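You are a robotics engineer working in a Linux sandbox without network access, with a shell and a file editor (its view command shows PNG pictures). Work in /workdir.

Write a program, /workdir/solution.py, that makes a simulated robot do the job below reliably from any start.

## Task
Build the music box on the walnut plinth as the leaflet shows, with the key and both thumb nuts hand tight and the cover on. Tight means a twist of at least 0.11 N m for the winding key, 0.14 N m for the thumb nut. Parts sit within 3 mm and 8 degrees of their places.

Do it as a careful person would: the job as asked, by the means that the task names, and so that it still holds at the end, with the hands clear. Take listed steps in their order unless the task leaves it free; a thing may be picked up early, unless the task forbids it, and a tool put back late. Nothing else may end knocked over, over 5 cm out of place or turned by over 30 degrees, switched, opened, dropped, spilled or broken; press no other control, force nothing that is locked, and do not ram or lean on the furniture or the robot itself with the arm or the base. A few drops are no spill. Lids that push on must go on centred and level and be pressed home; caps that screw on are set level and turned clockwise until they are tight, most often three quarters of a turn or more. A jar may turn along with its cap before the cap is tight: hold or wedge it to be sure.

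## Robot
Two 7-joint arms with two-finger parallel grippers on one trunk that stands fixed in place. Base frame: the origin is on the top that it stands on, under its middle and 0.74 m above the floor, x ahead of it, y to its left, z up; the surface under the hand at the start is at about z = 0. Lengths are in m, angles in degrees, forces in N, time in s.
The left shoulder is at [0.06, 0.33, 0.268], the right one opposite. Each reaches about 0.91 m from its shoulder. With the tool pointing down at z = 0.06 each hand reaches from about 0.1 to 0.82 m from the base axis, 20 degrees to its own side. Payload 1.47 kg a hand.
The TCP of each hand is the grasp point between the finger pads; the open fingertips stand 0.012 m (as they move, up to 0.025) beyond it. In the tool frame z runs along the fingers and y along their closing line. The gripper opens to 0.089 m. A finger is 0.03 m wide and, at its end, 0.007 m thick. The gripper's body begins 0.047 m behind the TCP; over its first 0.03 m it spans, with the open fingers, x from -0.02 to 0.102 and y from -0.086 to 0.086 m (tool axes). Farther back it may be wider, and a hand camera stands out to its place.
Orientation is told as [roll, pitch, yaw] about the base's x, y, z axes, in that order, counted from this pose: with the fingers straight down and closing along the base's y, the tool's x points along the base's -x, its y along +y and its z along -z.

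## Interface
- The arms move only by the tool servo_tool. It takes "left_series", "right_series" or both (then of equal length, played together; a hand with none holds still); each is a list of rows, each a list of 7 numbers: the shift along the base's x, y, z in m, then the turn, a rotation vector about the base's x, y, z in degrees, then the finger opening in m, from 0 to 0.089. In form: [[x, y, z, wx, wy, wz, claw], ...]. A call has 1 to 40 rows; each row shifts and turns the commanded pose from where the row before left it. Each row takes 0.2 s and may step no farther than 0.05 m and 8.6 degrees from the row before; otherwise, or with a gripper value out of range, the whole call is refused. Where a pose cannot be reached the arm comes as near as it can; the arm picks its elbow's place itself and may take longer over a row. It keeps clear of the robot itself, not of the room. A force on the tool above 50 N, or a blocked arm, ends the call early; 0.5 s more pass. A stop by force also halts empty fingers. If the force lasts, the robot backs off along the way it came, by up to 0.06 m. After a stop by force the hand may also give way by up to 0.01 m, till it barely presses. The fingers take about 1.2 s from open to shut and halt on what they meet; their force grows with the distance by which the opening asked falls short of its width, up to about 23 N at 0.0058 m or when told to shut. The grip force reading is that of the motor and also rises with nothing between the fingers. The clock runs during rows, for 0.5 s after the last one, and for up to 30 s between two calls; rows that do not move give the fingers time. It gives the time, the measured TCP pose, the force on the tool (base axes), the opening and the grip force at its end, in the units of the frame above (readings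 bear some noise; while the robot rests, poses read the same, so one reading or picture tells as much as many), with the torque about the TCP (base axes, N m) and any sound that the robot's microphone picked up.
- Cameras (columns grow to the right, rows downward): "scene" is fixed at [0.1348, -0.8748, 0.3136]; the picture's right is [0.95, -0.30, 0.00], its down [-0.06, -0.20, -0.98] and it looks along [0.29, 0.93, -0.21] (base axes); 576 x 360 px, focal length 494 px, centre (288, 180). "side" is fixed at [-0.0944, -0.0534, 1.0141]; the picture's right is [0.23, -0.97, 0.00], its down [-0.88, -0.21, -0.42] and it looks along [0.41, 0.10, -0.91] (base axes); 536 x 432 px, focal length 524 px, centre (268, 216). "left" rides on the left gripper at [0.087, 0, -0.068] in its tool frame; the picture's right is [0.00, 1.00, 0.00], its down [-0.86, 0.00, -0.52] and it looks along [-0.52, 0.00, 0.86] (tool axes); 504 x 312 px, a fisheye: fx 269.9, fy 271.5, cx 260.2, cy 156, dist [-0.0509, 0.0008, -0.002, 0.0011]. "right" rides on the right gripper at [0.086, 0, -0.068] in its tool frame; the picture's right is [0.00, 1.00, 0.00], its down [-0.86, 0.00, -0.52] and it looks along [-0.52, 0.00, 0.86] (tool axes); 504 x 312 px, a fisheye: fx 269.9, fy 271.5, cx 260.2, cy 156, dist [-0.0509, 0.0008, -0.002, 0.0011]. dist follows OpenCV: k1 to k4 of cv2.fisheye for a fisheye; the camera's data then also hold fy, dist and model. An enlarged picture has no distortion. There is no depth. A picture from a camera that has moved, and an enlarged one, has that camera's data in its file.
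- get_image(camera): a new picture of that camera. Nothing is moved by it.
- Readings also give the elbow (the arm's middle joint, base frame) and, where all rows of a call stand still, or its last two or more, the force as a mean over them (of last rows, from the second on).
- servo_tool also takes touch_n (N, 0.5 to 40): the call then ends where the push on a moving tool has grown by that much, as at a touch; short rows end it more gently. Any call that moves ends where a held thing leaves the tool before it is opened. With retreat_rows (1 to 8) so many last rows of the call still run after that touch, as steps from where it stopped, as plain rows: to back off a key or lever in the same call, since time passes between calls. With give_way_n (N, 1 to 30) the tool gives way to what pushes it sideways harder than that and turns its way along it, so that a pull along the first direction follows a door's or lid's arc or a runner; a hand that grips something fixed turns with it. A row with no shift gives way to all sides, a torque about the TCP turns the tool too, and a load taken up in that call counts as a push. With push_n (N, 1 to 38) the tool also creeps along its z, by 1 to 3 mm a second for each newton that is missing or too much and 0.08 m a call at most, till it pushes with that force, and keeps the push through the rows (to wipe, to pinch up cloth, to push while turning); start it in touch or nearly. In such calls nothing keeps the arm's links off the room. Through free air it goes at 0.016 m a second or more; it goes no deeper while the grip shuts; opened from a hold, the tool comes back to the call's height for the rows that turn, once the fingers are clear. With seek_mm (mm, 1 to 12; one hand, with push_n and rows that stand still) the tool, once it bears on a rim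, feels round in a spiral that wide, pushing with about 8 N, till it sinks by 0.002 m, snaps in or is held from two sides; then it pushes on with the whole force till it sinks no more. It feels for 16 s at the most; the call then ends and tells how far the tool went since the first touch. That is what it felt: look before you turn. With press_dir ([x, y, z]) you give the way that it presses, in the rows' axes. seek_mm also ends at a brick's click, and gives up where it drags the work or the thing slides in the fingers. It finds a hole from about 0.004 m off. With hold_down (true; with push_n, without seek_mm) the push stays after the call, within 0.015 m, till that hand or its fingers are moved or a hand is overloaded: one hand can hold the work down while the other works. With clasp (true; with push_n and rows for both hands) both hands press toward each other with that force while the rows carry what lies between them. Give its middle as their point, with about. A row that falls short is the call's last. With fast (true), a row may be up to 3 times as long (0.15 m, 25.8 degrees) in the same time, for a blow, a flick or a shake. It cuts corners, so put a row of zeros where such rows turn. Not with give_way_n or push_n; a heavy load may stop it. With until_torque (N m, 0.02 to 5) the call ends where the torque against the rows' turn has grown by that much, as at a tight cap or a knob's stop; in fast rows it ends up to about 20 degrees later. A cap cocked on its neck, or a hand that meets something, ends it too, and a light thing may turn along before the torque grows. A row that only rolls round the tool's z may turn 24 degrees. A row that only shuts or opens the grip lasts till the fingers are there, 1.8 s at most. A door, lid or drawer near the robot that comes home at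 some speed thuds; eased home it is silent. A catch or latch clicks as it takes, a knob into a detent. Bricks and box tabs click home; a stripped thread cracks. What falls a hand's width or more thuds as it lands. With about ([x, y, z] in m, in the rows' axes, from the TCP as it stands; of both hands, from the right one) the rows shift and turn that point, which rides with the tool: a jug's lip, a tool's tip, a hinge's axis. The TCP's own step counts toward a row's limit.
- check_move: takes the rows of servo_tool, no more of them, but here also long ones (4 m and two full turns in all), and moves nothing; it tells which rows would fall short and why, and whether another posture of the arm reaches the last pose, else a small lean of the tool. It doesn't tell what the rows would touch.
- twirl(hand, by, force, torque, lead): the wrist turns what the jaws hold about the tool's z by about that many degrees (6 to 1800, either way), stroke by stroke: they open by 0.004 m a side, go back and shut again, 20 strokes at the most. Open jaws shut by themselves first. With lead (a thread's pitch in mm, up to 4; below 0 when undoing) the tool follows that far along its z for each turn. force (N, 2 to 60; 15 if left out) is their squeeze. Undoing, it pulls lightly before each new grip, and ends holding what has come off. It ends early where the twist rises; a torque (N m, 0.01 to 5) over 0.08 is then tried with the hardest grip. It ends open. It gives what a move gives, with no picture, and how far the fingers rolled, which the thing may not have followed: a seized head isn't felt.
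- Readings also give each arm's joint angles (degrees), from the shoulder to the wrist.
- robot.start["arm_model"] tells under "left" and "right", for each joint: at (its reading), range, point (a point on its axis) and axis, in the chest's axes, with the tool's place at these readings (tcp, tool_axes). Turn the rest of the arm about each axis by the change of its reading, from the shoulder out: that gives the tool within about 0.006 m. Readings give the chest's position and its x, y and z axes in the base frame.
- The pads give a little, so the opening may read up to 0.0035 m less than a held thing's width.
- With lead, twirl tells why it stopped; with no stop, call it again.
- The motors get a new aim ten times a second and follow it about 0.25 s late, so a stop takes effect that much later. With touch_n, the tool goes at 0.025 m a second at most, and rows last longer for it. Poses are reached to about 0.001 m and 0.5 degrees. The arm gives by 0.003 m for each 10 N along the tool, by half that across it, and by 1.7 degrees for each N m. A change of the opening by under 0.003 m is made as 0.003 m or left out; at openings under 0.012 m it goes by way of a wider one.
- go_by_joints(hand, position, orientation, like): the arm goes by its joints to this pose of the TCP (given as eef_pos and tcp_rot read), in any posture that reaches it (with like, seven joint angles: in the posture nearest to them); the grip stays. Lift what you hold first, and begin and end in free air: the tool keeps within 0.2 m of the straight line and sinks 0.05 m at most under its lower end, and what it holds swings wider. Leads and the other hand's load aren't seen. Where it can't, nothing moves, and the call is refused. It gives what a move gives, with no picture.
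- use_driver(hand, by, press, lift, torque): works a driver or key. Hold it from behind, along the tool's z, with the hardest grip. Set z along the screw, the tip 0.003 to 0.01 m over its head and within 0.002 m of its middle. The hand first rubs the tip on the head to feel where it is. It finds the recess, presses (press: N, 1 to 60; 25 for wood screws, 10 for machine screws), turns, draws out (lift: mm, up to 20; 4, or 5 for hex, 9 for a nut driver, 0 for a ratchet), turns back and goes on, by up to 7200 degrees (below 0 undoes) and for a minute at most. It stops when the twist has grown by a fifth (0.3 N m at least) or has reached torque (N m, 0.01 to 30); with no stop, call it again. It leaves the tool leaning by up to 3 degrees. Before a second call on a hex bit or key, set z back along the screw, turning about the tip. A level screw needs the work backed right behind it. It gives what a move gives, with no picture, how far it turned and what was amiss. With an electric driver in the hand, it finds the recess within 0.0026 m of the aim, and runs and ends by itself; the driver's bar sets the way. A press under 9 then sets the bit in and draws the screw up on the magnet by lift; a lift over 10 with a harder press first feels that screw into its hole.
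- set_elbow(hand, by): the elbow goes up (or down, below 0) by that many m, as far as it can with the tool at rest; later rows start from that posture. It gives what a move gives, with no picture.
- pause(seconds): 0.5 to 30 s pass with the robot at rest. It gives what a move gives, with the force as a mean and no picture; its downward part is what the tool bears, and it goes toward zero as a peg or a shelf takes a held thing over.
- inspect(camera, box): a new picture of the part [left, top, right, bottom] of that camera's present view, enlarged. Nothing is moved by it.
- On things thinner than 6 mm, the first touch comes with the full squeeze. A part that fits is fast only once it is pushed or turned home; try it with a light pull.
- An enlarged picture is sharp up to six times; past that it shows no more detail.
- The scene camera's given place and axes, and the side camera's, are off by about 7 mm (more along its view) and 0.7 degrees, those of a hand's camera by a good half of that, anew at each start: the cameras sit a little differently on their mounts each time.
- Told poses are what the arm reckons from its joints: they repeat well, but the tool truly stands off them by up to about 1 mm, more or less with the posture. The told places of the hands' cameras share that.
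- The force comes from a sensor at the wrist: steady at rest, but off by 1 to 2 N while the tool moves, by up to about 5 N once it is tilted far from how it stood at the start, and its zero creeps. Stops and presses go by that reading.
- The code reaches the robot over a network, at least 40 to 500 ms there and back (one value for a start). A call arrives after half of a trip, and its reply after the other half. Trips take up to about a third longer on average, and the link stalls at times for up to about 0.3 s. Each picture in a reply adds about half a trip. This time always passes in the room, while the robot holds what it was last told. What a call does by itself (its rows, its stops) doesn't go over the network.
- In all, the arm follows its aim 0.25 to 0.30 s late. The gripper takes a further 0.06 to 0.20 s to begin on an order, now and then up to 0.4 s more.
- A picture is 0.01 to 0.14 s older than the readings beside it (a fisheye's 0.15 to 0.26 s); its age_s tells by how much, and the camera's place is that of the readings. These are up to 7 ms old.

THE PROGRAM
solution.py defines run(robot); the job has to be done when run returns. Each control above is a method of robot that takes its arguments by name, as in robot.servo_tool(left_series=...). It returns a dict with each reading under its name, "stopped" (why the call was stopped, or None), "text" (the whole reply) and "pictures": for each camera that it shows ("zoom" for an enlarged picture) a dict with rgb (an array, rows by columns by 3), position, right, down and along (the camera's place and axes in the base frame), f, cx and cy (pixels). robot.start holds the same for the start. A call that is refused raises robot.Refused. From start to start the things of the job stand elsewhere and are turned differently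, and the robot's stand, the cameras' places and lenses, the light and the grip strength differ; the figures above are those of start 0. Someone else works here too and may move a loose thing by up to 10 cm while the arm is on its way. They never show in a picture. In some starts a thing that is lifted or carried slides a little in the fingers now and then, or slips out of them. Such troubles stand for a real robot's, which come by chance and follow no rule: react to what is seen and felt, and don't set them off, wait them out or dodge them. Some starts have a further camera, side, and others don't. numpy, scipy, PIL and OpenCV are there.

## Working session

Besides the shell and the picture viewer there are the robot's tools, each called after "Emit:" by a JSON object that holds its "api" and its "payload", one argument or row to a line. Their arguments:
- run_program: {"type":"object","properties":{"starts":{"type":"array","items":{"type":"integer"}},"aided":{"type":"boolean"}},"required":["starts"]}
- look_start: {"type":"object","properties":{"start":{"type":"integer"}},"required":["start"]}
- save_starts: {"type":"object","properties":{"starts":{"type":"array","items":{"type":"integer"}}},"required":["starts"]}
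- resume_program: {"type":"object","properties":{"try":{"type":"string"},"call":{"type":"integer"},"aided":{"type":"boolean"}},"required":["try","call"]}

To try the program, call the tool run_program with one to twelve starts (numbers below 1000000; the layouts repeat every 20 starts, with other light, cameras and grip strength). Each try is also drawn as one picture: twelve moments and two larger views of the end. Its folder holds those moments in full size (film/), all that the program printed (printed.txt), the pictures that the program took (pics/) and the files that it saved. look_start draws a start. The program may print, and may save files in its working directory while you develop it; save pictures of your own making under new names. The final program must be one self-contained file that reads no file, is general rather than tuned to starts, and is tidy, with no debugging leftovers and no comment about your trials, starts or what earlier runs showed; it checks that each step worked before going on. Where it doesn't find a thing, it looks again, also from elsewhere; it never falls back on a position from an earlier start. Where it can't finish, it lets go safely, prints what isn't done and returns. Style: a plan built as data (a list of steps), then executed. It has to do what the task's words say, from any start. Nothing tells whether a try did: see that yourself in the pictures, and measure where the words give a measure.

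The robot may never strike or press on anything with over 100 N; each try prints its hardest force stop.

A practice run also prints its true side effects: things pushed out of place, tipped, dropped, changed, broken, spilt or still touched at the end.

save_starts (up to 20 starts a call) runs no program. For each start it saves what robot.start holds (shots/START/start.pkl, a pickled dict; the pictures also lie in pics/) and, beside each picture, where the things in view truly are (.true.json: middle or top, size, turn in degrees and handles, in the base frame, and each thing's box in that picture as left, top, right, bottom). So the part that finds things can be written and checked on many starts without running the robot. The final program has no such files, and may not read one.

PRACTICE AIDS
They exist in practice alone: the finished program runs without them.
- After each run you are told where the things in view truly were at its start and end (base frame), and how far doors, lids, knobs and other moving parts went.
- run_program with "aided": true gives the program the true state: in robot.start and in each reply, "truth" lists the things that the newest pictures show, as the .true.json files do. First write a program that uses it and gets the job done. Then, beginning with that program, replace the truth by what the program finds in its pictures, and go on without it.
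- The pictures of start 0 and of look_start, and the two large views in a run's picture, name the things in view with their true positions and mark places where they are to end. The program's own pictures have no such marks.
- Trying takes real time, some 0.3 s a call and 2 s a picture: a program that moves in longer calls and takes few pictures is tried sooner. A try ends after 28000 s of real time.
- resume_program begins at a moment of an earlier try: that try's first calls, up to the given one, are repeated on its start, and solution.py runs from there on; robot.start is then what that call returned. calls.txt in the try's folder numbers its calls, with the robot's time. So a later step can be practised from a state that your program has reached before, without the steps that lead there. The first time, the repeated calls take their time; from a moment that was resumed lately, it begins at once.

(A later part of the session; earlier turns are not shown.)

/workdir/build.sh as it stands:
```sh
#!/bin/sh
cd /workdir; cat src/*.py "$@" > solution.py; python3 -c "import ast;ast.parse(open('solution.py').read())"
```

```bash
cd /workdir && cat src/j_moves.py src/k_plan.py
```

```text
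# ---------------------------------------------------------------------------
# Picking, placing and turning
# ---------------------------------------------------------------------------

class Moved(Trouble):
    """The work is not where it was."""


def lower(hand, target, touch=4.0, pace=1.0 * MM):
    """Goes slowly to a pose; tells whether it touched something on the way."""
    return bool(hand.glide(target, pace, touch_n=touch))


def back_off(hand, back, distance=0.05):
    hand.glide(shift(back * distance) @ hand.pose, 5 * MM, touch_n=12)


def close_on(hand, thing, grasp, back, prior):
    """Comes up to a part against the direction 'back', correcting by what the camera sees, and shuts the fingers."""
    try:
        for distance in (0.025, 0.004):
            near = shift(back * distance) @ thing.pose @ grasp.tool
            touched = lower(hand, near, 6, 5 * MM)
            if touched or np.linalg.norm(near[:3, 3] - hand.pose[:3, 3]) > 4 * MM:
                for failed in hand.bench.hands if touched else [hand]:
                    failed.failures.append(thing.pose @ grasp.tool)
                raise Trouble(f'the fingers do not get to the {thing.name}')
            if not track(hand, thing, thing.shape.radius + 0.008, prior):
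                raise Trouble(f'the {thing.name} is not where it was')
        target = thing.pose @ grasp.tool
        hand.settle(shift(back * 0.004) @ target)
        if not lower(hand, target):
            hand.settle(target)
        hand.open_to(0)
        if not -4.5 * MM < hand.width - grasp.width < 2.5 * MM:
            raise Trouble(f'the fingers did not close on the {thing.name}')
    except Trouble:
        hand.open_to(grasp.opening)
        back_off(hand, back)
        raise


def take_hold(hand, thing, grasp):
    hand.held, hand.hold, hand.gripped = thing, grasp.squeezed(inverse(hand.pose) @ thing.pose), hand.width


def grip(hold, thing):
    """Comes down on a standing part and shuts the fingers on it."""
    hand, thing.pose = hold.hand, hold.at
    hand.other.park()
    hand.travel(hold.tool, 0.04)
    hand.open_to(hold.grasp.opening)
    close_on(hand, thing, hold.grasp, Z, stiffness((0.6, 0.6, 0.3), 0.6))


def pick(hold, thing):
    hand = hold.hand
    grip(hold, thing)
    thing.origin = thing.pose
    take_hold(hand, thing, hold.grasp)
    if lower(hand, shift(Z * 0.02) @ hand.pose, 12, 4 * MM):
        let_go(hand)
        raise Trouble(f'the {thing.name} is stuck')
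    look_at_load(hand)


def hand_over(giver, taker):
    thing = giver.hand.held
    giver.hand.go(giver.at @ inverse(giver.hand.hold), -STAND_OFF * giver.tool[:3, 2])
    look_at_load(giver.hand)
    thing.pose = giver.hand.pose @ giver.hand.hold
    taker.hand.open_to(taker.grasp.opening)
    taker.hand.go(thing.pose @ taker.grasp.tool @ shift(Z * -STAND_OFF), STAND_OFF * taker.tool[:3, 2])
    close_on(taker.hand, thing, taker.grasp, -taker.tool[:3, 2], stiffness(1, 0.6))
    giver.hand.held = None
    take_hold(taker.hand, thing, taker.grasp)
    giver.hand.open_to(giver.grasp.opening)
    giver.hand.glide(giver.hand.pose @ shift(Z * -STAND_OFF), 0.01)
    giver.hand.park()
    look_at_load(taker.hand)


def let_go(hand):
    hand.release()
    hand.open_to(hand.width + 0.011)
    back_off(hand, Z)


def aim(hand, goals):
    """The best of the goals for the load as it now sits in the fingers."""
    grasp = Grasp(inverse(hand.hold), hand.width + MM, hand.width + 0.011, None)
    hold = best_hold(hand, hand.held, grasp, goals)[1]
    if hold is None:
        raise Trouble(f'the {hand.held.name} cannot be put there as it is held')
    return hold.at


def put_aside(hand):
    """Sets the load down on a bare stretch of the table."""
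    hand.other.park()
    goal = aim(hand, spare_poses(hand, hand.held, hand.held.kind.all_rests))
    hand.travel(goal @ inverse(hand.hold), 0.02)
    lower(hand, shift(Z * 0.004) @ goal @ inverse(hand.hold), 4, 4 * MM)
    lower(hand, shift(Z * -0.003) @ goal @ inverse(hand.hold), 2.5, 0.5 * MM)
    let_go(hand)


def height_over(hand, host, seat):
    return (hand.pose @ hand.hold)[2, 3] - (host.pose @ seat)[2, 3]


def line_up(hand, host, seat, rise):
    """Looks at the load and at its host, brings the load straight above its seat and lowers it to that height."""
    look_at_load(hand)
    if not track(hand, host, 0.09, stiffness((1, 1, 0.2), (0.1, 0.1, 1))):
        raise Moved(f'the {host.name} is not where it was')
    target, middle = host.pose @ seat @ inverse(hand.hold), hand.hold[:3, 3]
    for height in (max(rise, height_over(hand, host, seat)), rise):
        hand.expect_free(hand.glide(shift(Z * height) @ target, 4 * MM, middle, touch_n=6))
    hand.settle(shift(Z * rise) @ target, middle)


def put(hand, host, seat, entry, stop):
    """Lowers the held part from where it first meets the others (entry) to where it stops, both above its seat."""
    line_up(hand, host, seat, entry + 0.005)
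    for _ in range(3):
        line_up(hand, host, seat, entry + 0.002)
        for touch in (4, 4, 6, 9):
            lower(hand, shift(Z * (stop - 0.003 - height_over(hand, host, seat))) @ hand.pose, touch, 0.6 * MM)
            if height_over(hand, host, seat) < stop + 2 * MM:
                return
            force = hand.reading('force') * (1, 1, 0)
            hand.glide(shift(np.round(force / max(1.0, np.abs(force).max())) * MM) @ hand.pose)
        if lower(hand, shift(Z * (entry + 0.005 - height_over(hand, host, seat))) @ hand.pose, 14, 2 * MM):
            return
    raise Trouble(f'the {hand.held.name} does not go home')


def twirl(hand, twist):
    """Runs a knurled nut down its thread until it resists with this twist (N m)."""
    for _ in range(6):
        stopped = hand.move('twirl', hand=hand.name, by=1440, force=15, torque=twist, lead=1.0)
        if 'rose to the torque' in (stopped or ''):
            return True
    return False


def wind(hand, twist):
    """Turns a winged key clockwise, half a turn at a stroke, until it resists with this twist (N m)."""
    for _ in range(20):
        height, unloaded = hand.pose[2, 3], hand.reading('wrist_torque')[2]
        if hand.roll(np.clip(100 - hand.wound, 30, 190), push_n=3, until_torque=0.12):
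            for _ in range(8):
                hand.roll(6)
                hand.pause()
                if abs(hand.reading('wrist_torque')[2] - unloaded) > twist:
                    return True
        again = upright(hand.pose, hand.pose[:3, 3])
        again[2, 3] = height - 0.4 * MM
        hand.open_to(0.045)
        hand.glide(again)
        hand.roll(-180, 20)
        hand.open_to(0)
    return False


# ---------------------------------------------------------------------------
# The steps. An attempt at one ends with its check, and raises Trouble if that fails.
# ---------------------------------------------------------------------------

@dataclass
class Calibrate:
    hand: int

    def __str__(self):
        return f'calibrating the {("left", "right")[self.hand]} camera'

    def attempt(self, bench):
        hand = bench.hands[self.hand]
        if not calibrate(hand):
            hand.other.park()
            view_by(hand, np.array([bench.random.uniform(0.2, 0.35), 0.15 * hand.side, 0]), 0.2, 0.4, (0, 20), [])
            if not calibrate(hand):
                raise Trouble('the fingers are not seen')


class Survey:
    def __str__(self):
        return 'finding the plinth and the parts'

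    def attempt(self, bench):
        survey(bench)
        if not bench.plinth.known:
            raise Trouble('the plinth is not found')
        for hand in bench.hands:
            # Where two things were laid out, there is room to work round them.
            outermost = sorted(hand.side * t.middle[1] for t in bench.things.values() if t.known)[-2:]
            hand.bound = max(hand.bound, min(outermost) + 0.2)


@dataclass
class Tune:
    hand: int

    def __str__(self):
        return f'tuning the {("left", "right")[self.hand]} camera'

    def attempt(self, bench):
        hand = bench.hands[self.hand]
        parts = [t.middle for t in bench.things.values() if t.known and t.kind.grips and t.kind is not COVER]
        spot = min(parts + [bench.plinth.middle], key=lambda p: np.linalg.norm(p - (0.3, 0.18 * hand.side, 0)))
        if not tune(hand, spot):
            survey(bench)
            raise Trouble('its views do not agree')


class Measure:
    def __str__(self):
        return 'measuring the plinth'

    def attempt(self, bench):
        locate(bench, bench.plinth)


@dataclass
class Mount:
    """Sets a part on its seat on the host. From the seat up (mm): entry is where it first meets
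    the others, stop is where it comes to rest if it is not turned. It is pressed home with press (N)."""
    part: str
    host: str
    at: tuple
    entry: float
    stop: float = 0
    press: float = 8

    def __str__(self):
        return f'mounting the {self.part}'

    def goals(self, bench):
        kind = bench.things[self.part].kind
        seat = bench.things[self.host].pose @ shift(np.multiply(self.at, MM))
        return [seat @ twin for twin in (turns(Z, ROUND) if self.stop else kind.twins)]

    def nearest_goal(self, bench):
        return min(self.goals(bench), key=lambda goal: np.linalg.norm(turn_between(goal, bench.things[self.part].pose)))

    def fits(self, bench, highest):
        """Whether the part was last seen on its seat, at most so many mm above it."""
        thing, goal = bench.things[self.part], self.nearest_goal(bench)
        x, y, z = offset(goal, thing.pose, thing.shape.middle)[:3] / MM
        spins = self.stop or thing.kind.folds == ROUND
        askew = (angle(goal[:3, :3] @ thing.kind.axis, thing.pose[:3, :3] @ thing.kind.axis) if spins
                 else np.linalg.norm(turn_between(goal, thing.pose)))
        return np.hypot(x, y) < 3.2 and -2.5 < z < highest + 1.8 and askew < 6

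    def is_seated(self, bench, highest):
        """Looks for the part, and at the plinth too where that may have moved."""
        thing = bench.things[self.part]
        if thing.mounted and not (thing.known and study(bench, thing)):
            locate(bench, bench.plinth)
            thing.mounted = False
        if not thing.mounted:
            locate(bench, thing)
        if not self.fits(bench, highest) and np.linalg.norm(thing.middle - bench.plinth.middle) < 0.11:
            thing.mounted = False
            locate(bench, bench.plinth)
            locate(bench, thing)
        thing.mounted = self.fits(bench, highest)
        if thing.mounted and not self.stop:
            thing.pose = self.nearest_goal(bench)
        return thing.mounted

    def fetch(self, bench):
        """Takes the part; tells the hand that holds it in the end."""
        thing = bench.things[self.part]
        holds = plan_fetch(bench, thing, self.goals(bench))
        if holds is None:
            pick(plan_shift(bench, thing)[0], thing)
            raise Trouble(f'the {thing.name} has to be taken from another place')
        pick(holds[0], thing)
        if holds[-1].hand is not holds[0].hand:
            hand_over(*holds[1:3])
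        return holds[-1].hand

    def deliver(self, hand):
        bench, host = hand.bench, hand.bench.things[self.host]
        for _ in range(3):
            goal = aim(hand, self.goals(bench))
            hand.other.park()
            hand.travel(goal @ inverse(hand.hold), self.entry * MM + 0.02)
            try:
                return put(hand, host, inverse(host.pose) @ goal, self.entry * MM, self.stop * MM)
            except Moved:
                hand.park()
                locate(bench, bench.plinth)
        raise Trouble(f'the {host.name} is not seen past the {self.part}')

    def attempt(self, bench):
        thing = bench.things[self.part]
        look_round(bench, thing)
        if not self.is_seated(bench, self.stop):
            hand = self.fetch(bench)
            self.deliver(hand)
            if self.press:
                lower(hand, shift(Z * -(2 + 0.5 * self.press) * MM) @ hand.pose, self.press - 4, 0.5 * MM)
            let_go(hand)
            if not self.is_seated(bench, self.stop):
                raise Trouble(f'the {thing.name} does not sit on its seat')

    def ensure(self, bench):
        if not self.is_seated(bench, self.stop):
            self.attempt(bench)


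@dataclass
class Recheck:
    """Makes sure that a part that nothing holds down is still on its seat."""
    mount: Mount

    def __str__(self):
        return f'checking the {self.mount.part}'

    def attempt(self, bench):
        self.mount.ensure(bench)


@dataclass
class Tighten:
    """Turns a mounted part down its thread, by the given means, until it resists with a twist (N m)."""
    mount: Mount
    means: callable
    twist: float

    def __str__(self):
        return f'tightening the {self.mount.part}'

    def attempt(self, bench):
        thing = bench.things[self.mount.part]
        self.mount.ensure(bench)
        thing.pose = upright(thing.pose, thing.middle)
        hold = plan_upright(bench, thing)
        grip(hold, thing)
        try:
            tight = self.means(hold.hand, self.twist)
        finally:
            thing.pose = hold.hand.pose @ inverse(hold.grasp.tool)
            hold.hand.open_to(hold.grasp.opening)
            back_off(hold.hand, Z)
        if not (tight and self.mount.is_seated(bench, 0)):
            raise Trouble(f'the {thing.name} is not tight on its seat')


def make_plan():
    """The leaflet's steps in their order."""
    key = Mount('winding key', 'bedplate', (*ARBOR, 22), entry=8, stop=3, press=0)
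    cylinder = Mount('cylinder', 'bedplate', (11, 12, 21.5), entry=11.5)
    governor = Mount('governor', 'bedplate', (66, 8, 6), entry=8)
    first_nut = Mount('first thumb nut', 'plinth', (*STUDS[0], 44.8), entry=15.2, stop=7, press=0)
    second_nut = Mount('second thumb nut', 'plinth', (*STUDS[1], 44.8), entry=15.2, stop=7, press=0)
    return [
        Calibrate(0),
        Calibrate(1),
        Survey(),
        Tune(0),
        Tune(1),
        Measure(),
        Mount('bedplate', 'plinth', (0, 0, 24), entry=36),
        Mount('spring barrel', 'bedplate', (*ARBOR, 6), entry=24),
        key,
        Tighten(key, wind, 0.2),
        cylinder,
        governor,
        Mount('comb', 'plinth', (11, -21, 34.8), entry=25.2),
        first_nut,
        Tighten(first_nut, twirl, 0.25),
        second_nut,
        Tighten(second_nut, twirl, 0.25),
        Recheck(cylinder),
        Recheck(governor),
        Mount('cover', 'plinth', (0, 0, 18), entry=6, press=18),
    ]


# ---------------------------------------------------------------------------
# Carrying out the plan
# ---------------------------------------------------------------------------

ATTEMPTS = 7


def empty_hands(bench):
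    """Sets down whatever is held: on a bare place or, failing that, on whatever lies below."""
    for hand in bench.hands:
        with contextlib.suppress(Trouble):
            if hand.held:
                put_aside(hand)
        with contextlib.suppress(Trouble):
            if hand.held:
                lower(hand, shift(Z * -hand.pose[2, 3]) @ hand.pose, 4, 3 * MM)
                let_go(hand)


def carry_out(step, bench):
    for _ in range(ATTEMPTS):
        try:
            step.attempt(bench)
            return True
        except (Trouble, ValueError, cv2.error) as trouble:
            print(f'While {step}: {trouble}.')
            empty_hands(bench)
    return False


def run(robot):
    bench = Bench(robot)
    undone = list(itertools.dropwhile(lambda step: carry_out(step, bench), make_plan()))
    for hand in bench.hands:
        with contextlib.suppress(Trouble):
            hand.park()
    print('Not done: ' + ', '.join(map(str, undone)) + '.' if undone else 'The music box is built.')
```

```bash
cd /workdir && cat dev/kin.py dev/dbg.py dev/see.sh dev/raw.sh
```

```text
# kinematic stand-in: no vision, no contact
exec(open('/workdir/dev/ds.py').read())
import copy
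def truth_of(s):
    out={}
    for f in glob.glob(f'/workdir/shots/{s}/pics/*.true.json'):
        for t in json.load(open(f))['things']: out[t['name'],tuple(t['centre'])]=t
    return list(out.values())
def from_truth(bench,truth):
    truth=list(truth)
    for n,t in bench.things.items():
        x=[x for x in truth if x['name']==TRUE.get(n,n)][0]; truth.remove(x); mid=np.array({'plinth':[0,0,.03],'leaflet':[0,0,.1325]}.get(n,t.shape.middle))
        R=turn(Z*x['yaw'])
        if x['tilt']>20: R=R@(turn(X*x['tilt']) if n!='governor' else turn(Y*90) if x['centre'][2]<0.01 or 0.0135<x['centre'][2]<0.017 else turn(X*90))
        t.pose=shift(np.array(x['centre']))@R@shift(-mid); t.known=True
class Kin:
    class Refused(Exception): pass
    def __init__(s,n): s.start=pickle.load(open(f'/workdir/shots/{n}/start.pkl','rb')); s.r={k:v for k,v in s.start.items() if k!='pictures'}; s.warn=[]; s.n=0; s.via=0
    def set(s,h,q):
        T=h.chain.tools(q[None])[0]; s.r=dict(s.r); s.r[h.name+'_joint angles']=q; s.r[h.name+'_eef_pos']=T[:3,3]
        s.r[h.name+'_tcp_rot']=Rotation.from_matrix(T[:3,:3]@DOWN[:3,:3]).as_euler('xyz',degrees=True); s.r['stopped']=None
        room=h.room(q[None],False)[0]
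        if room<0: s.warn.append(f'{s.step}: {h.name} room {room*1e3:.0f}')
    def servo_tool(s,left_series=None,right_series=None,**k):
        h=s.bench.hands[left_series is None]; T=h.pose; q=h.joints; s.n+=1
        for row in left_series or right_series:
            T=shift(row[:3])@turn(row[3:6],T[:3,3])@T; (q,),ok=h.chain.solve(T,[q])
        if not ok[0]: s.warn.append(f'{s.step}: {h.name} glide falls short {np.round(q)}')
        s.set(h,q); s.r[h.name+'_grip_width']=max(row[6],s.widths.get(h.name,0)); return s.r
    def go_by_joints(s,hand,position,orientation,like): s.n+=1; s.set(s.bench.hands[hand=='right'],np.array(like)); return s.r
    def pause(s,seconds): s.r['stopped']=None; return s.r
class Dummy: pass
def _look(self,point,radius): v=Dummy(); v.camera=self.pose@self.camera; return v
Hand.look=_look
def take_stock(bench,views,names=KINDS): pass
def study(bench,thing):
    radius=thing.shape.radius+0.02; views_of(bench,thing.middle,radius,0.16+0.7*radius,FROM_ASIDE,2); return True
def track(hand,thing,radius,prior): return True
def look_at_load(hand): pass
def calibrate(hand): return True
def tune(hand,point): return True
def twirl(hand,twist): hand.bench.robot.plans.append(hand.name[0]+str(hand.joints[:5].round().astype(int).tolist()).replace(' ','')); hand.glide(shift(Z*-0.007)@hand.pose); return True
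def wind(hand,twist): hand.bench.robot.plans.append(hand.name[0]+str(hand.joints[:5].round().astype(int).tolist()).replace(' ','')); hand.glide(shift(Z*-0.003)@hand.pose); return True
_close_on=close_on
def close_on(hand,thing,grasp,back,prior): hand.bench.robot.widths[hand.name]=grasp.width; _close_on(hand,thing,grasp,back,prior)
_put=put
def put(hand,host,seat,entry,stop): _put(hand,host,seat,entry,stop); hand.glide(shift(Z*(stop-height_over(hand,host,seat)))@hand.pose)
_lower=lower
def lower(hand,target,touch=4.0,pace=MM): return False if pace==0.5*MM else _lower(hand,target,touch,5*MM)
_plan_fetch=plan_fetch
def plan_fetch(bench,thing,goals):
    t0=time.time(); H=_plan_fetch(bench,thing,goals); bench.robot.plans.append(thing.name.split()[-1][:4]+':'+(''.join(f"{h.hand.name[0]}{angle(h.tool[:3,2],-Z):.0f}" for h in H[::len(H)-1]) + '*'*(len(H)>2) if H else 'NONE')+'(%.0fs)'%(time.time()-t0)); return H
def simulate(n,change=None):
    robot=Kin(n); robot.widths={}; robot.plans=[]; bench=robot.bench=Bench(robot); from_truth(bench,truth_of(n)); t0=time.time(); said=[]
    if change: change(bench)
    global print
    real=print; print=lambda s: said.append(s)
    try:
        for step in make_plan():
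            robot.step=str(step); ok=carry_out(step,bench)
            if not ok: said.append('FAILED '+str(step)); break
    finally: print=real
    print(n,'%.0fs'%(time.time()-t0),' '.join(robot.plans),flush=True)
    for s in said+sorted(set(robot.warn)): print('    ',s,flush=True)
    return bench
if __name__=='__main__':
    for n in map(int,sys.argv[1:]): simulate(n)


# ======== development only ========
import time, pickle, os, sys, traceback
from PIL import Image
np.set_printoptions(precision=2,suppress=True,linewidth=200)
def show(T): return f"{np.round(T[:3,3]/MM,1)} {np.round(Rotation.from_matrix(T[:3,:3]).as_euler('xyz',degrees=True),1)}"
TRUE={'plinth':'walnut plinth','cylinder':'pinned cylinder','governor':'fan governor','comb':'steel comb','cover':'clear cover','leaflet':'music box leaflet','first thumb nut':'thumb nut','second thumb nut':'thumb nut'}
class DBG: n=0; t0=time.time(); bench=None; calls=0; truth=[]; score=None; views=[]; last=None; start=None; resume=None; stop=None
def log(*a):
    with open('log.txt','a') as f: print('[%4d %4.0f %4.0f]'%(DBG.calls,DBG.bench.readings['time_s'] if DBG.bench else 0,time.time()-DBG.t0),*a,file=f)
def overlay(v,items):
    im=v.rgb.copy()
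    for sh,T in items:
        i=sh.visible(apply(inverse(T),v.eye)); P=apply(T,sh.points[i]); P=P[v.unblocked(P)][::2]; uv=v.project(P)[0]
        for x,y in np.round(uv[v.inside(uv,1)]).astype(int): im[y,x]=(0,255,255); im[y,x+1]=(0,255,255)
    return im
def snap(tag,views,items):
    Image.fromarray(np.hstack([overlay(v,items) for v in views])).save(f'f{DBG.calls:04d}_{tag.replace(" ","_")}.jpg',quality=85)
def versus(t,T=None):
    T=t.pose if T is None else T
    m=apply(T,{'plinth':[0,0,.03],'leaflet':[0,0,.1325]}.get(t.name,t.shape.middle)); c=[x for x in DBG.truth if x['name']==TRUE.get(t.name,t.name)]
    if not c: return ''
    x=min(c,key=lambda x:np.linalg.norm(m-x['centre'])); yaw=np.degrees(np.arctan2(T[1,0],T[0,0]))
    return f"ERR {np.round((m-x['centre'])/MM,1)} yaw {(yaw-x['yaw']+180)%360-180:.0f} tilt {angle(T[:3,2],Z):.0f}/{x['tilt']}"
_call=Bench.call
def call(self,control,**k):
    DBG.bench=self; DBG.calls+=1
    try: r=_call(self,control,**k)
    except NoWay as e: DBG.calls-=1; log('!REFUSED',control,k.get('hand'),np.round(k.get('like',0)).astype(int),'' if 'no way' in str(e) else e); raise
    if r.get('truth') and control=='inspect':
        names={x['name'] for x in r['truth']}; DBG.truth=[x for x in DBG.truth if x['name'] not in names]+list(r['truth'])
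    if control in('servo_tool','go_by_joints','twirl'):
        h=k.get('hand') or ('left' if 'left_series' in k else 'right'); H=[x for x in self.hands if x.name==h][0]
        extra={a:b for a,b in k.items() if a in('touch_n','push_n','until_torque','seek_mm','by','torque','lead')}
        rows=k.get(h+'_series'); d=np.round(np.sum(rows,0)[:6]*[1e3,1e3,1e3,1,1,1],1) if rows else ''
        log('.',control[:5],h[0],len(rows) if rows else '',d,extra or '','->',np.round(np.array(r[h+'_eef_pos'])*1e3,1),r[h+'_tcp_rot'],'F',r[h+'_force'],'Tz',r[h+'_wrist_torque'][2],'w %.1f'%(r[h+'_grip_width']*1e3),'q',np.round(r[h+'_joint angles']).astype(int),'room %.0f'%(1e3*H.room(H.joints[None],False)[0]),(r['stopped'] or '')[:70],*[l for l in r['text'].split('\n') if not l.startswith(("stopped","left joints","right joints","left_",'right_','chest','time_s','truth'))])
        if control=='go_by_joints':
            dev=np.abs(np.array(r[h+'_joint angles'])-k['like']).max()
            if dev>10: log('!like',h,np.round(k['like']).astype(int),'got',np.round(r[h+'_joint angles']).astype(int))
    elif control=='pause': log('. pause',*[(h.name[0],r[h.name+'_force'],r[h.name+'_wrist_torque'][2]) for h in self.hands if h.opening==0])
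    return r
Bench.call=call
_look=Hand.look
def look(self,point,radius):
    v=_look(self,point,radius); v.call=DBG.calls; DBG.last=v
    meta=dict(call=DBG.calls,f=v.f,cx=v.centre[0]+.5,cy=v.centre[1]+.5,camera=v.camera,cast=self.cast,hands=[(round(h.width/MM),h.pose,h.held and h.held.name,h.hold) for h in self.bench.hands],hand=self.name,truth=DBG.truth,things={n:(t.pose,t.known,t.mounted) for n,t in self.bench.things.items()})
    with open('views.pkl','ab') as f: pickle.dump(meta,f)
    return v
Hand.look=look
_edge_score=edge_score
def edge_score(*a,**k):
    DBG.score=_edge_score(*a,**k); DBG.scored=a; return DBG.score
_turned_right=turned_right
def turned_right(kind,T,views,others):
    r=_turned_right(kind,T,views,others); DBG.tr=(r,kind,views); return r
_study=study
def study(bench,thing):
    before=thing.middle; ok=_study(bench,thing); (s,T),kind,views=DBG.tr
    log('STUDY' if ok else '!STUDY',thing.name,'%.2f'%s,show(T),'moved %.1f'%(np.linalg.norm(apply(T,thing.shape.middle)-before)/MM),versus(thing,T),[v.call for v in views]); snap('study_'+thing.name,views,[(kind.shape,T)]); return ok
_take_stock=take_stock
def take_stock(bench,views,names=KINDS):
    old={n:(t.pose,t.known) for n,t in bench.things.items()}; _take_stock(bench,views,names); log('STOCK',[v.call for v in views])
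    for n in names:
        t=bench.things[n]
        if t.mounted and n!='plinth' or t in [h.held for h in bench.hands]: continue
        if not t.known: log('!  missing',n)
        elif not old[n][1] or np.linalg.norm(apply(old[n][0],t.shape.middle)-t.middle)>0.004:
            kind,others=bench.looks(t); log('   found' if not old[n][1] else '!  moved',n,'%.2f'%merit(kind.shape,t.pose,views,others),show(t.pose),versus(t))
        else:
            e=versus(t)
            if e and np.linalg.norm(eval(','.join(e[e.index('['):e.index(']')+1].replace('[ ','[').split()).replace('[,','[').replace(',]',']')))>8: log('!  stale',n,e)
    for k in range(0,len(views),4): snap(f'stock{k}',views[k:k+4],bench.standing())
_track=track
def track(hand,thing,radius,prior):
    T0=thing.pose; ok=_track(hand,thing,radius,prior); T=DBG.scored[1]; o=offset(T0,T,thing.shape.middle)
    log('track' if ok else '!track',thing.name,'%.2f'%DBG.score,'moved',np.round(o[:3]/MM,1),np.round(np.degrees(o[3:]),1),versus(thing,T)); snap('track_'+thing.name,[DBG.last],[(thing.shape,T)]); return ok
_look_at_load=look_at_load
def look_at_load(hand):
    h0=hand.hold; t=hand.held
    try: _look_at_load(hand)
    finally:
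        if hand.held:
            T=hand.pose@hand.hold; o=offset(h0,hand.hold,t.shape.middle)
            log('load',t.name,'%.2f'%_edge_score(t.shape,T,[DBG.last]),'moved',np.round(o[:3]/MM,1),np.round(np.degrees(o[3:]),1),versus(t,T)); snap('load_'+t.name,[DBG.last],[(t.shape,T)])
_plan_fetch=plan_fetch
def plan_fetch(bench,thing,goals):
    H=_plan_fetch(bench,thing,goals); log('PLAN',thing.name,H and [(h.hand.name[0],round(h.grasp.width/MM),'tilt %.0f'%angle(h.tool[:3,2],-Z)) for h in H]); return H
_calibrate=calibrate
def calibrate(hand):
    c=hand.camera; ok=_calibrate(hand); o=offset(c,hand.camera,np.zeros(3)); log('CAL' if ok else '!CAL',hand.name,'%.2f'%DBG.score,o[:3]/MM,np.degrees(o[3:])); return ok
_tune=tune
def tune(hand,point):
    c=hand.camera; ok=_tune(hand,point); o=offset(np.eye(4),inverse(c)@hand.camera,np.zeros(3)); log('TUNE' if ok else '!TUNE',hand.name,o[:3]/MM,np.degrees(o[3:])); return ok
_fits=Mount.fits
def fits(self,bench,highest):
    r=_fits(self,bench,highest); t=bench.things[self.part]; o=offset(self.nearest_goal(bench),t.pose,t.shape.middle)
    if np.linalg.norm(o[:3])<0.05: log('SEAT' if r else '!SEAT',self.part,np.round(o[:3]/MM,1),np.round(np.degrees(o[3:]),1))
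    return r
Mount.fits=fits
def save(bench,index):
    pickle.dump({'step':index,'calls':DBG.calls,'things':{n:(t.pose,t.known,t.mounted,t.misses) for n,t in bench.things.items()},'hands':[(h.camera,h.cast,h.opening,h.held and h.held.name,h.hold,h.gripped,h.parked) for h in bench.hands],'readings':{k:v for k,v in bench.readings.items() if k!='pictures'}},open(f'state{DBG.calls:04d}.pkl','wb'))
def restore(bench,path):
    S=pickle.load(open(path,'rb')); DBG.calls=S['calls']
    for n,v in S['things'].items(): t=bench.things[n]; t.pose,t.known,t.mounted,t.misses=v
    for h,(m,c,o,held,hold,g,p) in zip(bench.hands,S['hands']): h.camera,h.cast,h.opening,h.held,h.hold,h.gripped,h.parked=m,c,o,held and bench.things[held],hold,g,p
    return S
_print=print
def print(*a,**k):
    if 'file' in k: return _print(*a,**k)
    log('!!',*a); _print(*a,**k)
def _wrap(cls):
    inner=cls.attempt
    def attempt(self,bench):
        index=[str(s) for s in _make_plan()].index(str(self)); save(bench,index); log('==',self); return inner(self,bench)
    cls.attempt=attempt
for _c in (Calibrate,Survey,Tune,Measure,Mount,Tighten,Recheck): _wrap(_c)
_make_plan=make_plan
def make_plan(): return _make_plan()[DBG.first:DBG.stop]
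DBG.first=0
_init=Bench.__init__
def init(self,robot):
    if DBG.resume:
        now=robot.start; robot.start=pickle.load(open(os.path.dirname(DBG.resume)+'/start.pkl','rb')); _init(self,robot)
        S=restore(self,DBG.resume); DBG.first=S['step']; self.readings=now if 'left_eef_pos' in now else S['readings']
    else: _init(self,robot)
    pickle.dump(robot.start,open('start.pkl','wb')); DBG.bench=self
Bench.__init__=init
#!/bin/sh
# see.sh RUN [pattern] : condensed log
cd /workdir; d=$(ls -d runs/${1:-}* | tail -1); echo $d; grep -E "${2:-^\[[^]]*\] [^.]}" $d/log.txt | sed -E 's/ q \[[^]]*\]//; s/ +/ /g; s/\[ /[/g; s/ \]/]/g; s/-?0\.([] ])/0\1/g; s/thumb nut/nut/' | cut -c1-${3:-200}
#!/bin/sh
# raw.sh RUN FROM TO [width] : all log lines between two call numbers
cd /workdir; d=$(ls -d runs/${1:-}* | tail -1)
grep -v '\. pause' $d/log.txt | awk -v a=$2 -v b=$3 '{s=$0; sub(/^\[ */,"",s); split(s,p," "); if (p[1]+0>=a && p[1]+0<=b) print}' | sed -E "s/ +/ /g; s/^\[ ?([0-9]+) [0-9]+ [0-9]+\]/\1/; ${Q:-s/ q \[[^]]*\]//;} s/\[ /[/g; s/ \]/]/g; s/-?0\.([] ])/0\1/g; s/stops so far: [0-9]+//; s/room 70//; s/'touch_n': /t/; s/, / /g; s/thumb nut/nut/; s/stopped in row/STOP/; s/the force on the tool changed by/dF/" | cut -c1-${4:-170}
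```

```bash
cd /workdir && ./build.sh dev/dbg.py && cat dev/ds.py | head -20; export OMP_NUM_THREADS=1; (timeout 560 python3 dev/kin.py 3 10 18 > /tmp/k1.txt 2>&1 &) ; timeout 560 python3 dev/kin.py 6 11 7 > /tmp/k2.txt 2>&1; sleep 5; cat /tmp/k1.txt /tmp/k2.txt | cut -c1-260 | head -50
```

```text
import pickle, sys, json, time, glob, os
for f in sorted(glob.glob('/workdir/src/*.py')): exec(open(f).read())
from PIL import Image
np.set_printoptions(precision=2,suppress=True,linewidth=190)
def show(T): return f"{np.round(T[:3,3]/MM,1)} {np.round(Rotation.from_matrix(T[:3,:3]).as_euler('xyz',degrees=True),1)}"
TRUE={'plinth':'walnut plinth','cylinder':'pinned cylinder','governor':'fan governor','comb':'steel comb','cover':'clear cover','leaflet':'music box leaflet','first thumb nut':'thumb nut','second thumb nut':'thumb nut'}
class FakeRobot:
    class Refused(Exception): pass
    def __init__(s,d): s.start=pickle.load(open(d+'/start.pkl','rb'))
class Run:
    def __init__(s,pat):
        s.dir=d=sorted(glob.glob('/workdir/runs/'+pat))[-1]; s.meta={}; pics=sorted(glob.glob(d+'/pics/*_zoom.png'),key=lambda p:int(os.path.basename(p).split('_')[0]))
        with open(d+'/views.pkl','rb') as f:
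            M=[]
            while f.peek(1): M.append(pickle.load(f))
        for m,p in zip(M,pics[len(pics)-len(M):]): m['path']=p; s.meta[m['call']]=m
        if os.path.exists(d+'/sets.pkl'): s.sets=pickle.load(open(d+'/sets.pkl','rb'))
        s.tune=pickle.load(open(d+'/tune.pkl','rb')) if os.path.exists(d+'/tune.pkl') and os.environ.get('TUNED') else {}
        s.truth=M[-1]['truth']
    def cast(s,h):
3 198s bedp:r0r0(1s) barr:r8r8(34s) key:r0r0(0s) r[41,-18,19,161,10] cyli:l0l0(23s) gove:r15r15(36s) comb:r8r8(11s) nut:r8r8(12s) r[62,-29,0,169,0] nut:r23r23(17s) r[93,-55,-47,175,-45] cove:r0r0(0s) cove:l0l0(1s)
     While mounting the cover: the right arm finds no free way.
10 105s bedp:l0l0(0s) barr:l23l23(23s) key:r1l0*(14s) l[60,7,0,135,0] cyli:r15r0(0s) gove:r0r0(7s) comb:r0r0(1s) nut:r8r8(9s) r[51,-16,0,160,0] nut:r15r15(11s) r[43,-24,0,166,0] cove:r0r0(0s)
6 92s bedp:l0l0(0s) barr:l15l15(15s) key:r10l0*(12s) l[61,8,0,134,0] cyli:r0r0(0s) gove:r0r0(12s) comb:r0r0(1s) nut:r15r15(3s) r[51,-18,0,162,0] nut:r15r15(9s) r[44,-27,0,168,0] cove:r0r0(0s)
11 95s bedp:r0r0(0s) barr:l15l15(19s) key:l0r0*(11s) r[53,-12,0,156,0] cyli:l0l0(12s) gove:l15l15(4s) comb:r0r0(2s) nut:r0r0(1s) r[53,-23,0,165,0] nut:r15r15(10s) r[46,-33,0,172,0] cove:r0r0(0s)
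7 114s bedp:l0l0(0s) barr:l8l8(17s) key:r7l0*(12s) l[54,5,0,137,0] cyli:l0r0*(32s) gove:l15l15(6s) comb:r0r0(0s) nut:r8r8(4s) r[51,-8,0,152,0] nut:r15r15(7s) r[46,-15,0,159,0] cove:r0r0(0s)
```

```bash
cd /workdir && export OMP_NUM_THREADS=1; (timeout 570 python3 dev/kin.py 2 5 9 0 > /tmp/k3.txt 2>&1 &) ; timeout 570 python3 dev/kin.py 12 13 16 > /tmp/k4.txt 2>&1; sleep 20; cat /tmp/k1.txt /tmp/k3.txt /tmp/k4.txt | cut -c1-260 | tail -n +4 | head -50
```

```text
18 109s bedp:l0l0(0s) barr:l23l23(25s) key:l0l0(1s) l[56,10,0,131,0] cyli:r15r0(6s) gove:l15l15(6s) comb:r0r0(1s) nut:r8r8(11s) r[47,-11,0,155,0] nut:r8r8(6s) r[41,-18,0,162,0] cove:r0r0(0s)
2 133s bedp:l0l0(1s) barr:r0r0(40s) key:l1r0*(16s) r[56,-1,2,145,0] cyli:r17r8(3s) gove:r0r0(13s) comb:r0r0(2s) nut:r0r0(0s) r[59,-10,0,154,0] nut:r15r15(16s) r[53,-18,0,162,0] cove:r0r0(0s)
5 99s bedp:l0l0(0s) barr:l0l0(1s) key:r16l0*(13s) l[56,13,0,126,0] cyli:r0r0(2s) gove:r15r15(33s) comb:r0r0(0s) nut:r8r8(9s) r[46,-12,0,156,0] nut:r8r8(4s) r[42,-22,0,165,0] cove:r0r0(0s)
9 117s bedp:l0l0(0s) barr:r8r8(38s) key:r7l0*(13s) l[53,4,0,139,0] cyli:r0r0(0s) gove:l15l15(4s) comb:r0r0(1s) nut:r23r23(12s) r[55,-6,0,150,0] nut:r23r23(11s) r[53,-15,0,159,0] cove:r0r0(0s)
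0 106s bedp:l0l0(0s) barr:r0r0(22s) key:r8l0*(13s) l[46,2,0,141,0] cyli:r0r0(0s) gove:r0r0(13s) comb:r0r0(1s) nut:r8r8(4s) r[54,3,0,139,0] nut:r15r15(8s) r[51,-5,0,149,0] cove:r0r0(0s)
12 155s bedp:l0l0(1s) barr:r8r8(70s) key:r0l0*(14s) l[44,-3,0,147,0] cyli:r0r0(0s) gove:r0r0(10s) comb:r0r0(0s) nut:r8r8(4s) r[56,6,0,136,0] nut:r8r8(8s) r[53,-1,0,144,0] cove:r0r0(0s)
13 131s bedp:l0l0(5s) barr:l8l8(17s) key:l1r0*(12s) l[37,-10,0,155,0] cyli:l0l0(2s) gove:NONE(43s) gove:r0r0(1s) comb:r0r0(0s) nut:r8r8(2s) r[61,14,0,125,0] nut:r8r8(3s) r[58,7,0,135,0] cove:r0r0(0s)
     While mounting the governor: the governor has to be taken from another place.
16 186s bedp:l0l0(1s) barr:r8r8(54s) key:r0l0*(14s) l[51,-4,0,148,0] cyli:l0l0(14s) gove:NONE(8s) gove:r0l0*(17s) comb:r0r0(2s) nut:r8r8(7s) r[60,0,0,144,0] nut:r23r23(16s) r[57,-9,0,153,0] cove:r0r0(0s)
     While mounting the governor: the governor has to be taken from another place.
```

Emit:
{"api": "run_program", "payload": {
  "starts": [343,346,350,351,358,342],
  "aided": true
}}

```text
start 343: the program ran to its end; ended at 1640 s after 698 calls; force stops 0; side effects: none; picture: runs/041_start343/film.png
truly, at the start (base frame, m): walnut plinth middle [0.201, -0.119, 0.03], turned -98.0 degrees; bedplate middle [0.271, 0.087, 0.032], turned 113.0 degrees; spring barrel middle [0.189, 0.234, 0.012], turned -68.0 degrees; pinned cylinder middle [0.224, -0.3, 0.019], turned 107.0 degrees; fan governor middle [0.04, 0.098, 0.017], turned 75.0 degrees; steel comb middle [0.229, -0.432, 0.021], turned -95.0 degrees; clear cover middle [0.375, -0.463, 0.044], turned 17.0 degrees; winding key middle [0.177, 0.054, 0.019], turned -90.0 degrees; thumb nut middle [0.279, -0.318, 0.017], turned -67.0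 degrees; thumb nut middle [0.18, -0.405, 0.017], turned -40.0 degrees; music box leaflet middle [0.505, -0.146, 0.133], turned -90.0 degrees; tape measure middle [0.55, -0.62, 0.033], turned -65.0 degrees; cover board middle [0.255, -0.376, 0.016], turned -95.0 degrees; movement board middle [0.225, 0.12, 0.009], turned -90.0 degrees
truly, at the end (base frame, m): walnut plinth middle [0.201, -0.116, 0.03], turned -100.0 degrees; bedplate middle [0.201, -0.116, 0.039], turned -100.0 degrees; spring barrel middle [0.219, -0.064, 0.038], turned 81.0 degrees; pinned cylinder middle [0.211, -0.128, 0.046], turned -100.0 degrees; fan governor middle [0.198, -0.182, 0.047], turned 80.0 degrees; steel comb middle [0.184, -0.124, 0.04], turned -100.0 degrees; clear cover middle [0.201, -0.115, 0.057], turned -100.0 degrees; winding key middle [0.218, -0.064, 0.057], turned 145.0 degrees; thumb nut middle [0.182, -0.098, 0.054], turned -100.0 degrees; thumb nut middle [0.174, -0.147, 0.054], turned 86.0 degrees
The music box is built.

start 346: the program ran to its end; ended at 1577 s after 746 calls; force stops 0; side effects: none; picture: runs/041_start346/film.png
truly, at the start (base frame, m): walnut plinth middle [0.27, -0.11, 0.03], turned -87.0 degrees; bedplate middle [0.279, 0.125, 0.023], turned -11.0 degrees; spring barrel middle [0.226, 0.264, 0.008], turned 108.0 degrees; pinned cylinder middle [0.35, -0.323, 0.019], turned -122.0 degrees; fan governor middle [0.169, 0.233, 0.017], turned -86.0 degrees; steel comb middle [0.274, -0.428, 0.021], turned -90.0 degrees; clear cover middle [0.396, -0.462, 0.045], turned -14.0 degrees; winding key middle [0.182, 0.022, 0.012], turned 38.0 degrees; thumb nut middle [0.248, -0.28, 0.017], turned 102.0 degrees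; thumb nut middle [0.21, -0.41, 0.017], turned -90.0 degrees; music box leaflet middle [0.547, -0.14, 0.133], turned -93.0 degrees; cover board middle [0.295, -0.37, 0.016], turned -90.0 degrees; movement board middle [0.275, 0.12, 0.009], turned -90.0 degrees; pen pot middle [0.6, 0.38, 0.049], turned -70.0 degrees
truly, at the end (base frame, m): walnut plinth middle [0.268, -0.111, 0.03], turned -87.0 degrees; bedplate middle [0.268, -0.112, 0.039], turned -87.0 degrees; spring barrel middle [0.274, -0.057, 0.038], turned 47.0 degrees; pinned cylinder middle [0.281, -0.121, 0.046], turned -87.0 degrees; fan governor middle [0.28, -0.177, 0.047], turned 93.0 degrees; steel comb middle [0.255, -0.123, 0.04], turned -87.0 degrees; clear cover middle [0.269, -0.111, 0.057], turned -87.0 degrees; winding key middle [0.273, -0.057, 0.057], turned 114.0 degrees; thumb nut middle [0.25, -0.148, 0.054], turned -144.0 degrees; thumb nut middle [0.247, -0.098, 0.054], turned 80.0 degrees
While mounting the cylinder: the cylinder is not where it was.
The music box is built.

start 350: the program ran to its end; ended at 2252 s after 1114 calls; force stops 0; side effects: none; picture: runs/041_start350/film.png
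truly, at the start (base frame, m): walnut plinth middle [0.279, -0.102, 0.03], turned -84.0 degrees; bedplate middle [0.358, 0.103, 0.03], turned -61.0 degrees; spring barrel middle [0.134, 0.18, 0.008], turned 37.0 degrees; pinned cylinder middle [0.273, -0.325, 0.024], turned -90.0 degrees; fan governor middle [0.231, 0.245, 0.017], turned 55.0 degrees; steel comb middle [0.274, -0.428, 0.021], turned -90.0 degrees; clear cover middle [0.408, -0.444, 0.045], turned 126.0 degrees; winding key middle [0.264, 0.078, 0.013], turned -88.0 degrees; thumb nut middle [0.246, -0.233, 0.009], turned 154.0 degrees; thumb nut middle [0.21, -0.41, 0.017], turned -90.0 degrees; music box leaflet middle [0.556, -0.068, 0.133], turned -88.0 degrees; cover board middle [0.295, -0.37, 0.016], turned -90.0 degrees; tape measure middle [0.6, -0.62, 0.033], turned -65.0 degrees; movement board middle [0.275, 0.12, 0.009], turned -90.0 degrees; pen pot middle [0.6, 0.38, 0.049], turned -70.0 degrees
truly, at the end (base frame, m): walnut plinth middle [0.279, -0.102, 0.03], turned -84.0 degrees; bedplate middle [0.278, -0.102, 0.039], turned -84.0 degrees; spring barrel middle [0.281, -0.048, 0.038], turned -166.0 degrees; pinned cylinder middle [0.292, -0.111, 0.046], turned -84.0 degrees; fan governor middle [0.292, -0.167, 0.047], turned -84.0 degrees; steel comb middle [0.266, -0.115, 0.04], turned -84.0 degrees; clear cover middle [0.408, -0.444, 0.045], turned 126.0 degrees; winding key middle [0.281, -0.047, 0.057], turned -91.0 degrees; thumb nut middle [0.256, -0.09, 0.054], turned 115.0 degrees; thumb nut middle [0.205, -0.419, 0.018], turned -74.0 degrees
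While mounting the spring barrel: the spring barrel slipped out of the fingers.
While mounting the second thumb nut: the second thumb nut slipped out of the fingers.
While mounting the second thumb nut: the second thumb nut is not where it was.
While mounting the second thumb nut: the second thumb nut is not found.
While mounting the second thumb nut: the second thumb nut is not found.
While mounting the second thumb nut: the second thumb nut is not found.
While mounting the second thumb nut: the second thumb nut is not found.
While mounting the second thumb nut: the second thumb nut is not found.
Not done: mounting the second thumb nut, tightening the second thumb nut, checking the cylinder, checking the governor, mounting the cover.

start 351: the program ran to its end; ended at 1809 s after 795 calls; force stops 0; side effects: none; picture: runs/041_start351/film.png
truly, at the start (base frame, m): walnut plinth middle [0.25, -0.12, 0.03], turned -90.0 degrees; bedplate middle [0.186, 0.045, 0.024], turned -157.0 degrees; spring barrel middle [0.136, 0.167, 0.008], turned -149.0 degrees; pinned cylinder middle [0.189, -0.269, 0.019], turned -22.0 degrees; fan governor middle [0.242, 0.206, 0.025], turned -77.0 degrees; steel comb middle [0.259, -0.435, 0.021], turned -94.0 degrees; clear cover middle [0.366, -0.468, 0.046], turned 100.0 degrees; winding key middle [0.333, -0.018, 0.005], turned 113.0 degrees; thumb nut middle [0.324, -0.312, 0.017], turned 150.0 degrees; thumb nut middle [0.213, -0.412, 0.017], turned 100.0 degrees; music box leaflet middle [0.542, -0.144, 0.133], turned -90.0 degrees; movement board middle [0.275, 0.12, 0.009], turned -90.0 degrees; cover board middle [0.284, -0.378, 0.016], turned -94.0 degrees; tape measure middle [0.6,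 -0.62, 0.033], turned -65.0 degrees
truly, at the end (base frame, m): walnut plinth middle [0.25, -0.12, 0.03], turned -90.0 degrees; bedplate middle [0.25, -0.12, 0.039], turned -91.0 degrees; spring barrel middle [0.259, -0.066, 0.038], turned -150.0 degrees; pinned cylinder middle [0.262, -0.131, 0.046], turned -91.0 degrees; fan governor middle [0.257, -0.186, 0.047], turned 89.0 degrees; steel comb middle [0.236, -0.132, 0.04], turned -90.0 degrees; clear cover middle [0.25, -0.12, 0.057], turned -90.0 degrees; winding key middle [0.259, -0.067, 0.057], turned -44.0 degrees; thumb nut middle [0.229, -0.106, 0.054], turned -97.0 degrees; thumb nut middle [0.229, -0.156, 0.054], turned 132.0 degrees
The music box is built.

start 358: the program ran to its end; ended at 1479 s after 736 calls; force stops 0; side effects: none; picture: runs/041_start358/film.png
truly, at the start (base frame, m): walnut plinth middle [0.308, -0.098, 0.03], turned -91.0 degrees; bedplate middle [0.397, 0.105, 0.028], turned 35.0 degrees; spring barrel middle [0.185, 0.231, 0.008], turned -147.0 degrees; pinned cylinder middle [0.324, -0.315, 0.024], turned -89.0 degrees; fan governor middle [0.264, 0.252, 0.017], turned 135.0 degrees; steel comb middle [0.327, -0.418, 0.021], turned -89.0 degrees; clear cover middle [0.409, -0.358, 0.047], turned -89.0 degrees; winding key middle [0.277, 0.054, 0.019], turned -90.0 degrees; thumb nut middle [0.276, -0.308, 0.017], turned 0.0 degrees; thumb nut middle [0.263, -0.401, 0.017], turned -89.0 degrees; cover board middle [0.347, -0.359, 0.016], turned -89.0 degrees; movement board middle [0.325, 0.12, 0.009], turned -90.0 degrees; music box leaflet middle [0.604, -0.134, 0.133], turned -93.0 degrees; pen pot middle [0.65, 0.38, 0.049],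 turned -70.0 degrees; tape measure middle [0.65, -0.62, 0.033], turned -65.0 degrees
truly, at the end (base frame, m): walnut plinth middle [0.308, -0.098, 0.03], turned -91.0 degrees; bedplate middle [0.308, -0.099, 0.039], turned -91.0 degrees; spring barrel middle [0.318, -0.045, 0.038], turned 145.0 degrees; pinned cylinder middle [0.32, -0.111, 0.046], turned -91.0 degrees; fan governor middle [0.315, -0.165, 0.047], turned 88.0 degrees; steel comb middle [0.294, -0.109, 0.04], turned -91.0 degrees; clear cover middle [0.309, -0.098, 0.057], turned -91.0 degrees; winding key middle [0.318, -0.045, 0.057], turned 140.0 degrees; thumb nut middle [0.287, -0.134, 0.054], turned 92.0 degrees; thumb nut middle [0.287, -0.084, 0.054], turned 128.0 degrees
The music box is built.

start 342: the program ran to its end; ended at 1629 s after 790 calls; force stops 0; side effects: none; picture: runs/041_start342/film.png
truly, at the start (base frame, m): walnut plinth middle [0.258, -0.053, 0.03], turned -88.0 degrees; bedplate middle [0.324, 0.141, 0.032], turned -105.0 degrees; spring barrel middle [0.198, 0.303, 0.008], turned 8.0 degrees; pinned cylinder middle [0.234, -0.226, 0.019], turned 154.0 degrees; fan governor middle [0.099, 0.175, 0.017], turned 24.0 degrees; steel comb middle [0.276, -0.391, 0.021], turned -93.0 degrees; clear cover middle [0.362, -0.338, 0.047], turned -93.0 degrees; winding key middle [0.243, 0.085, 0.013], turned 97.0 degrees; thumb nut middle [0.353, -0.187, 0.009], turned -146.0 degrees; thumb nut middle [0.213, -0.37, 0.017], turned -93.0 degrees; music box leaflet middle [0.539, -0.037, 0.133], turned -91.0 degrees; movement board middle [0.275, 0.17, 0.009], turned -90.0 degrees; cover board middle [0.3, -0.335, 0.016], turned -93.0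 degrees; pen pot middle [0.6, 0.43, 0.049], turned -70.0 degrees
truly, at the end (base frame, m): walnut plinth middle [0.255, -0.054, 0.03], turned -90.0 degrees; bedplate middle [0.255, -0.054, 0.039], turned -91.0 degrees; spring barrel middle [0.264, 0.0, 0.038], turned -33.0 degrees; pinned cylinder middle [0.267, -0.066, 0.046], turned -91.0 degrees; fan governor middle [0.262, -0.12, 0.047], turned 89.0 degrees; steel comb middle [0.241, -0.064, 0.04], turned -91.0 degrees; clear cover middle [0.256, -0.055, 0.057], turned 90.0 degrees; winding key middle [0.264, 0.0, 0.057], turned -92.0 degrees; thumb nut middle [0.233, -0.09, 0.054], turned -11.0 degrees; thumb nut middle [0.234, -0.04, 0.054], turned -83.0 degrees
While mounting the winding key: the winding key is not where it was.
The music box is built.
```

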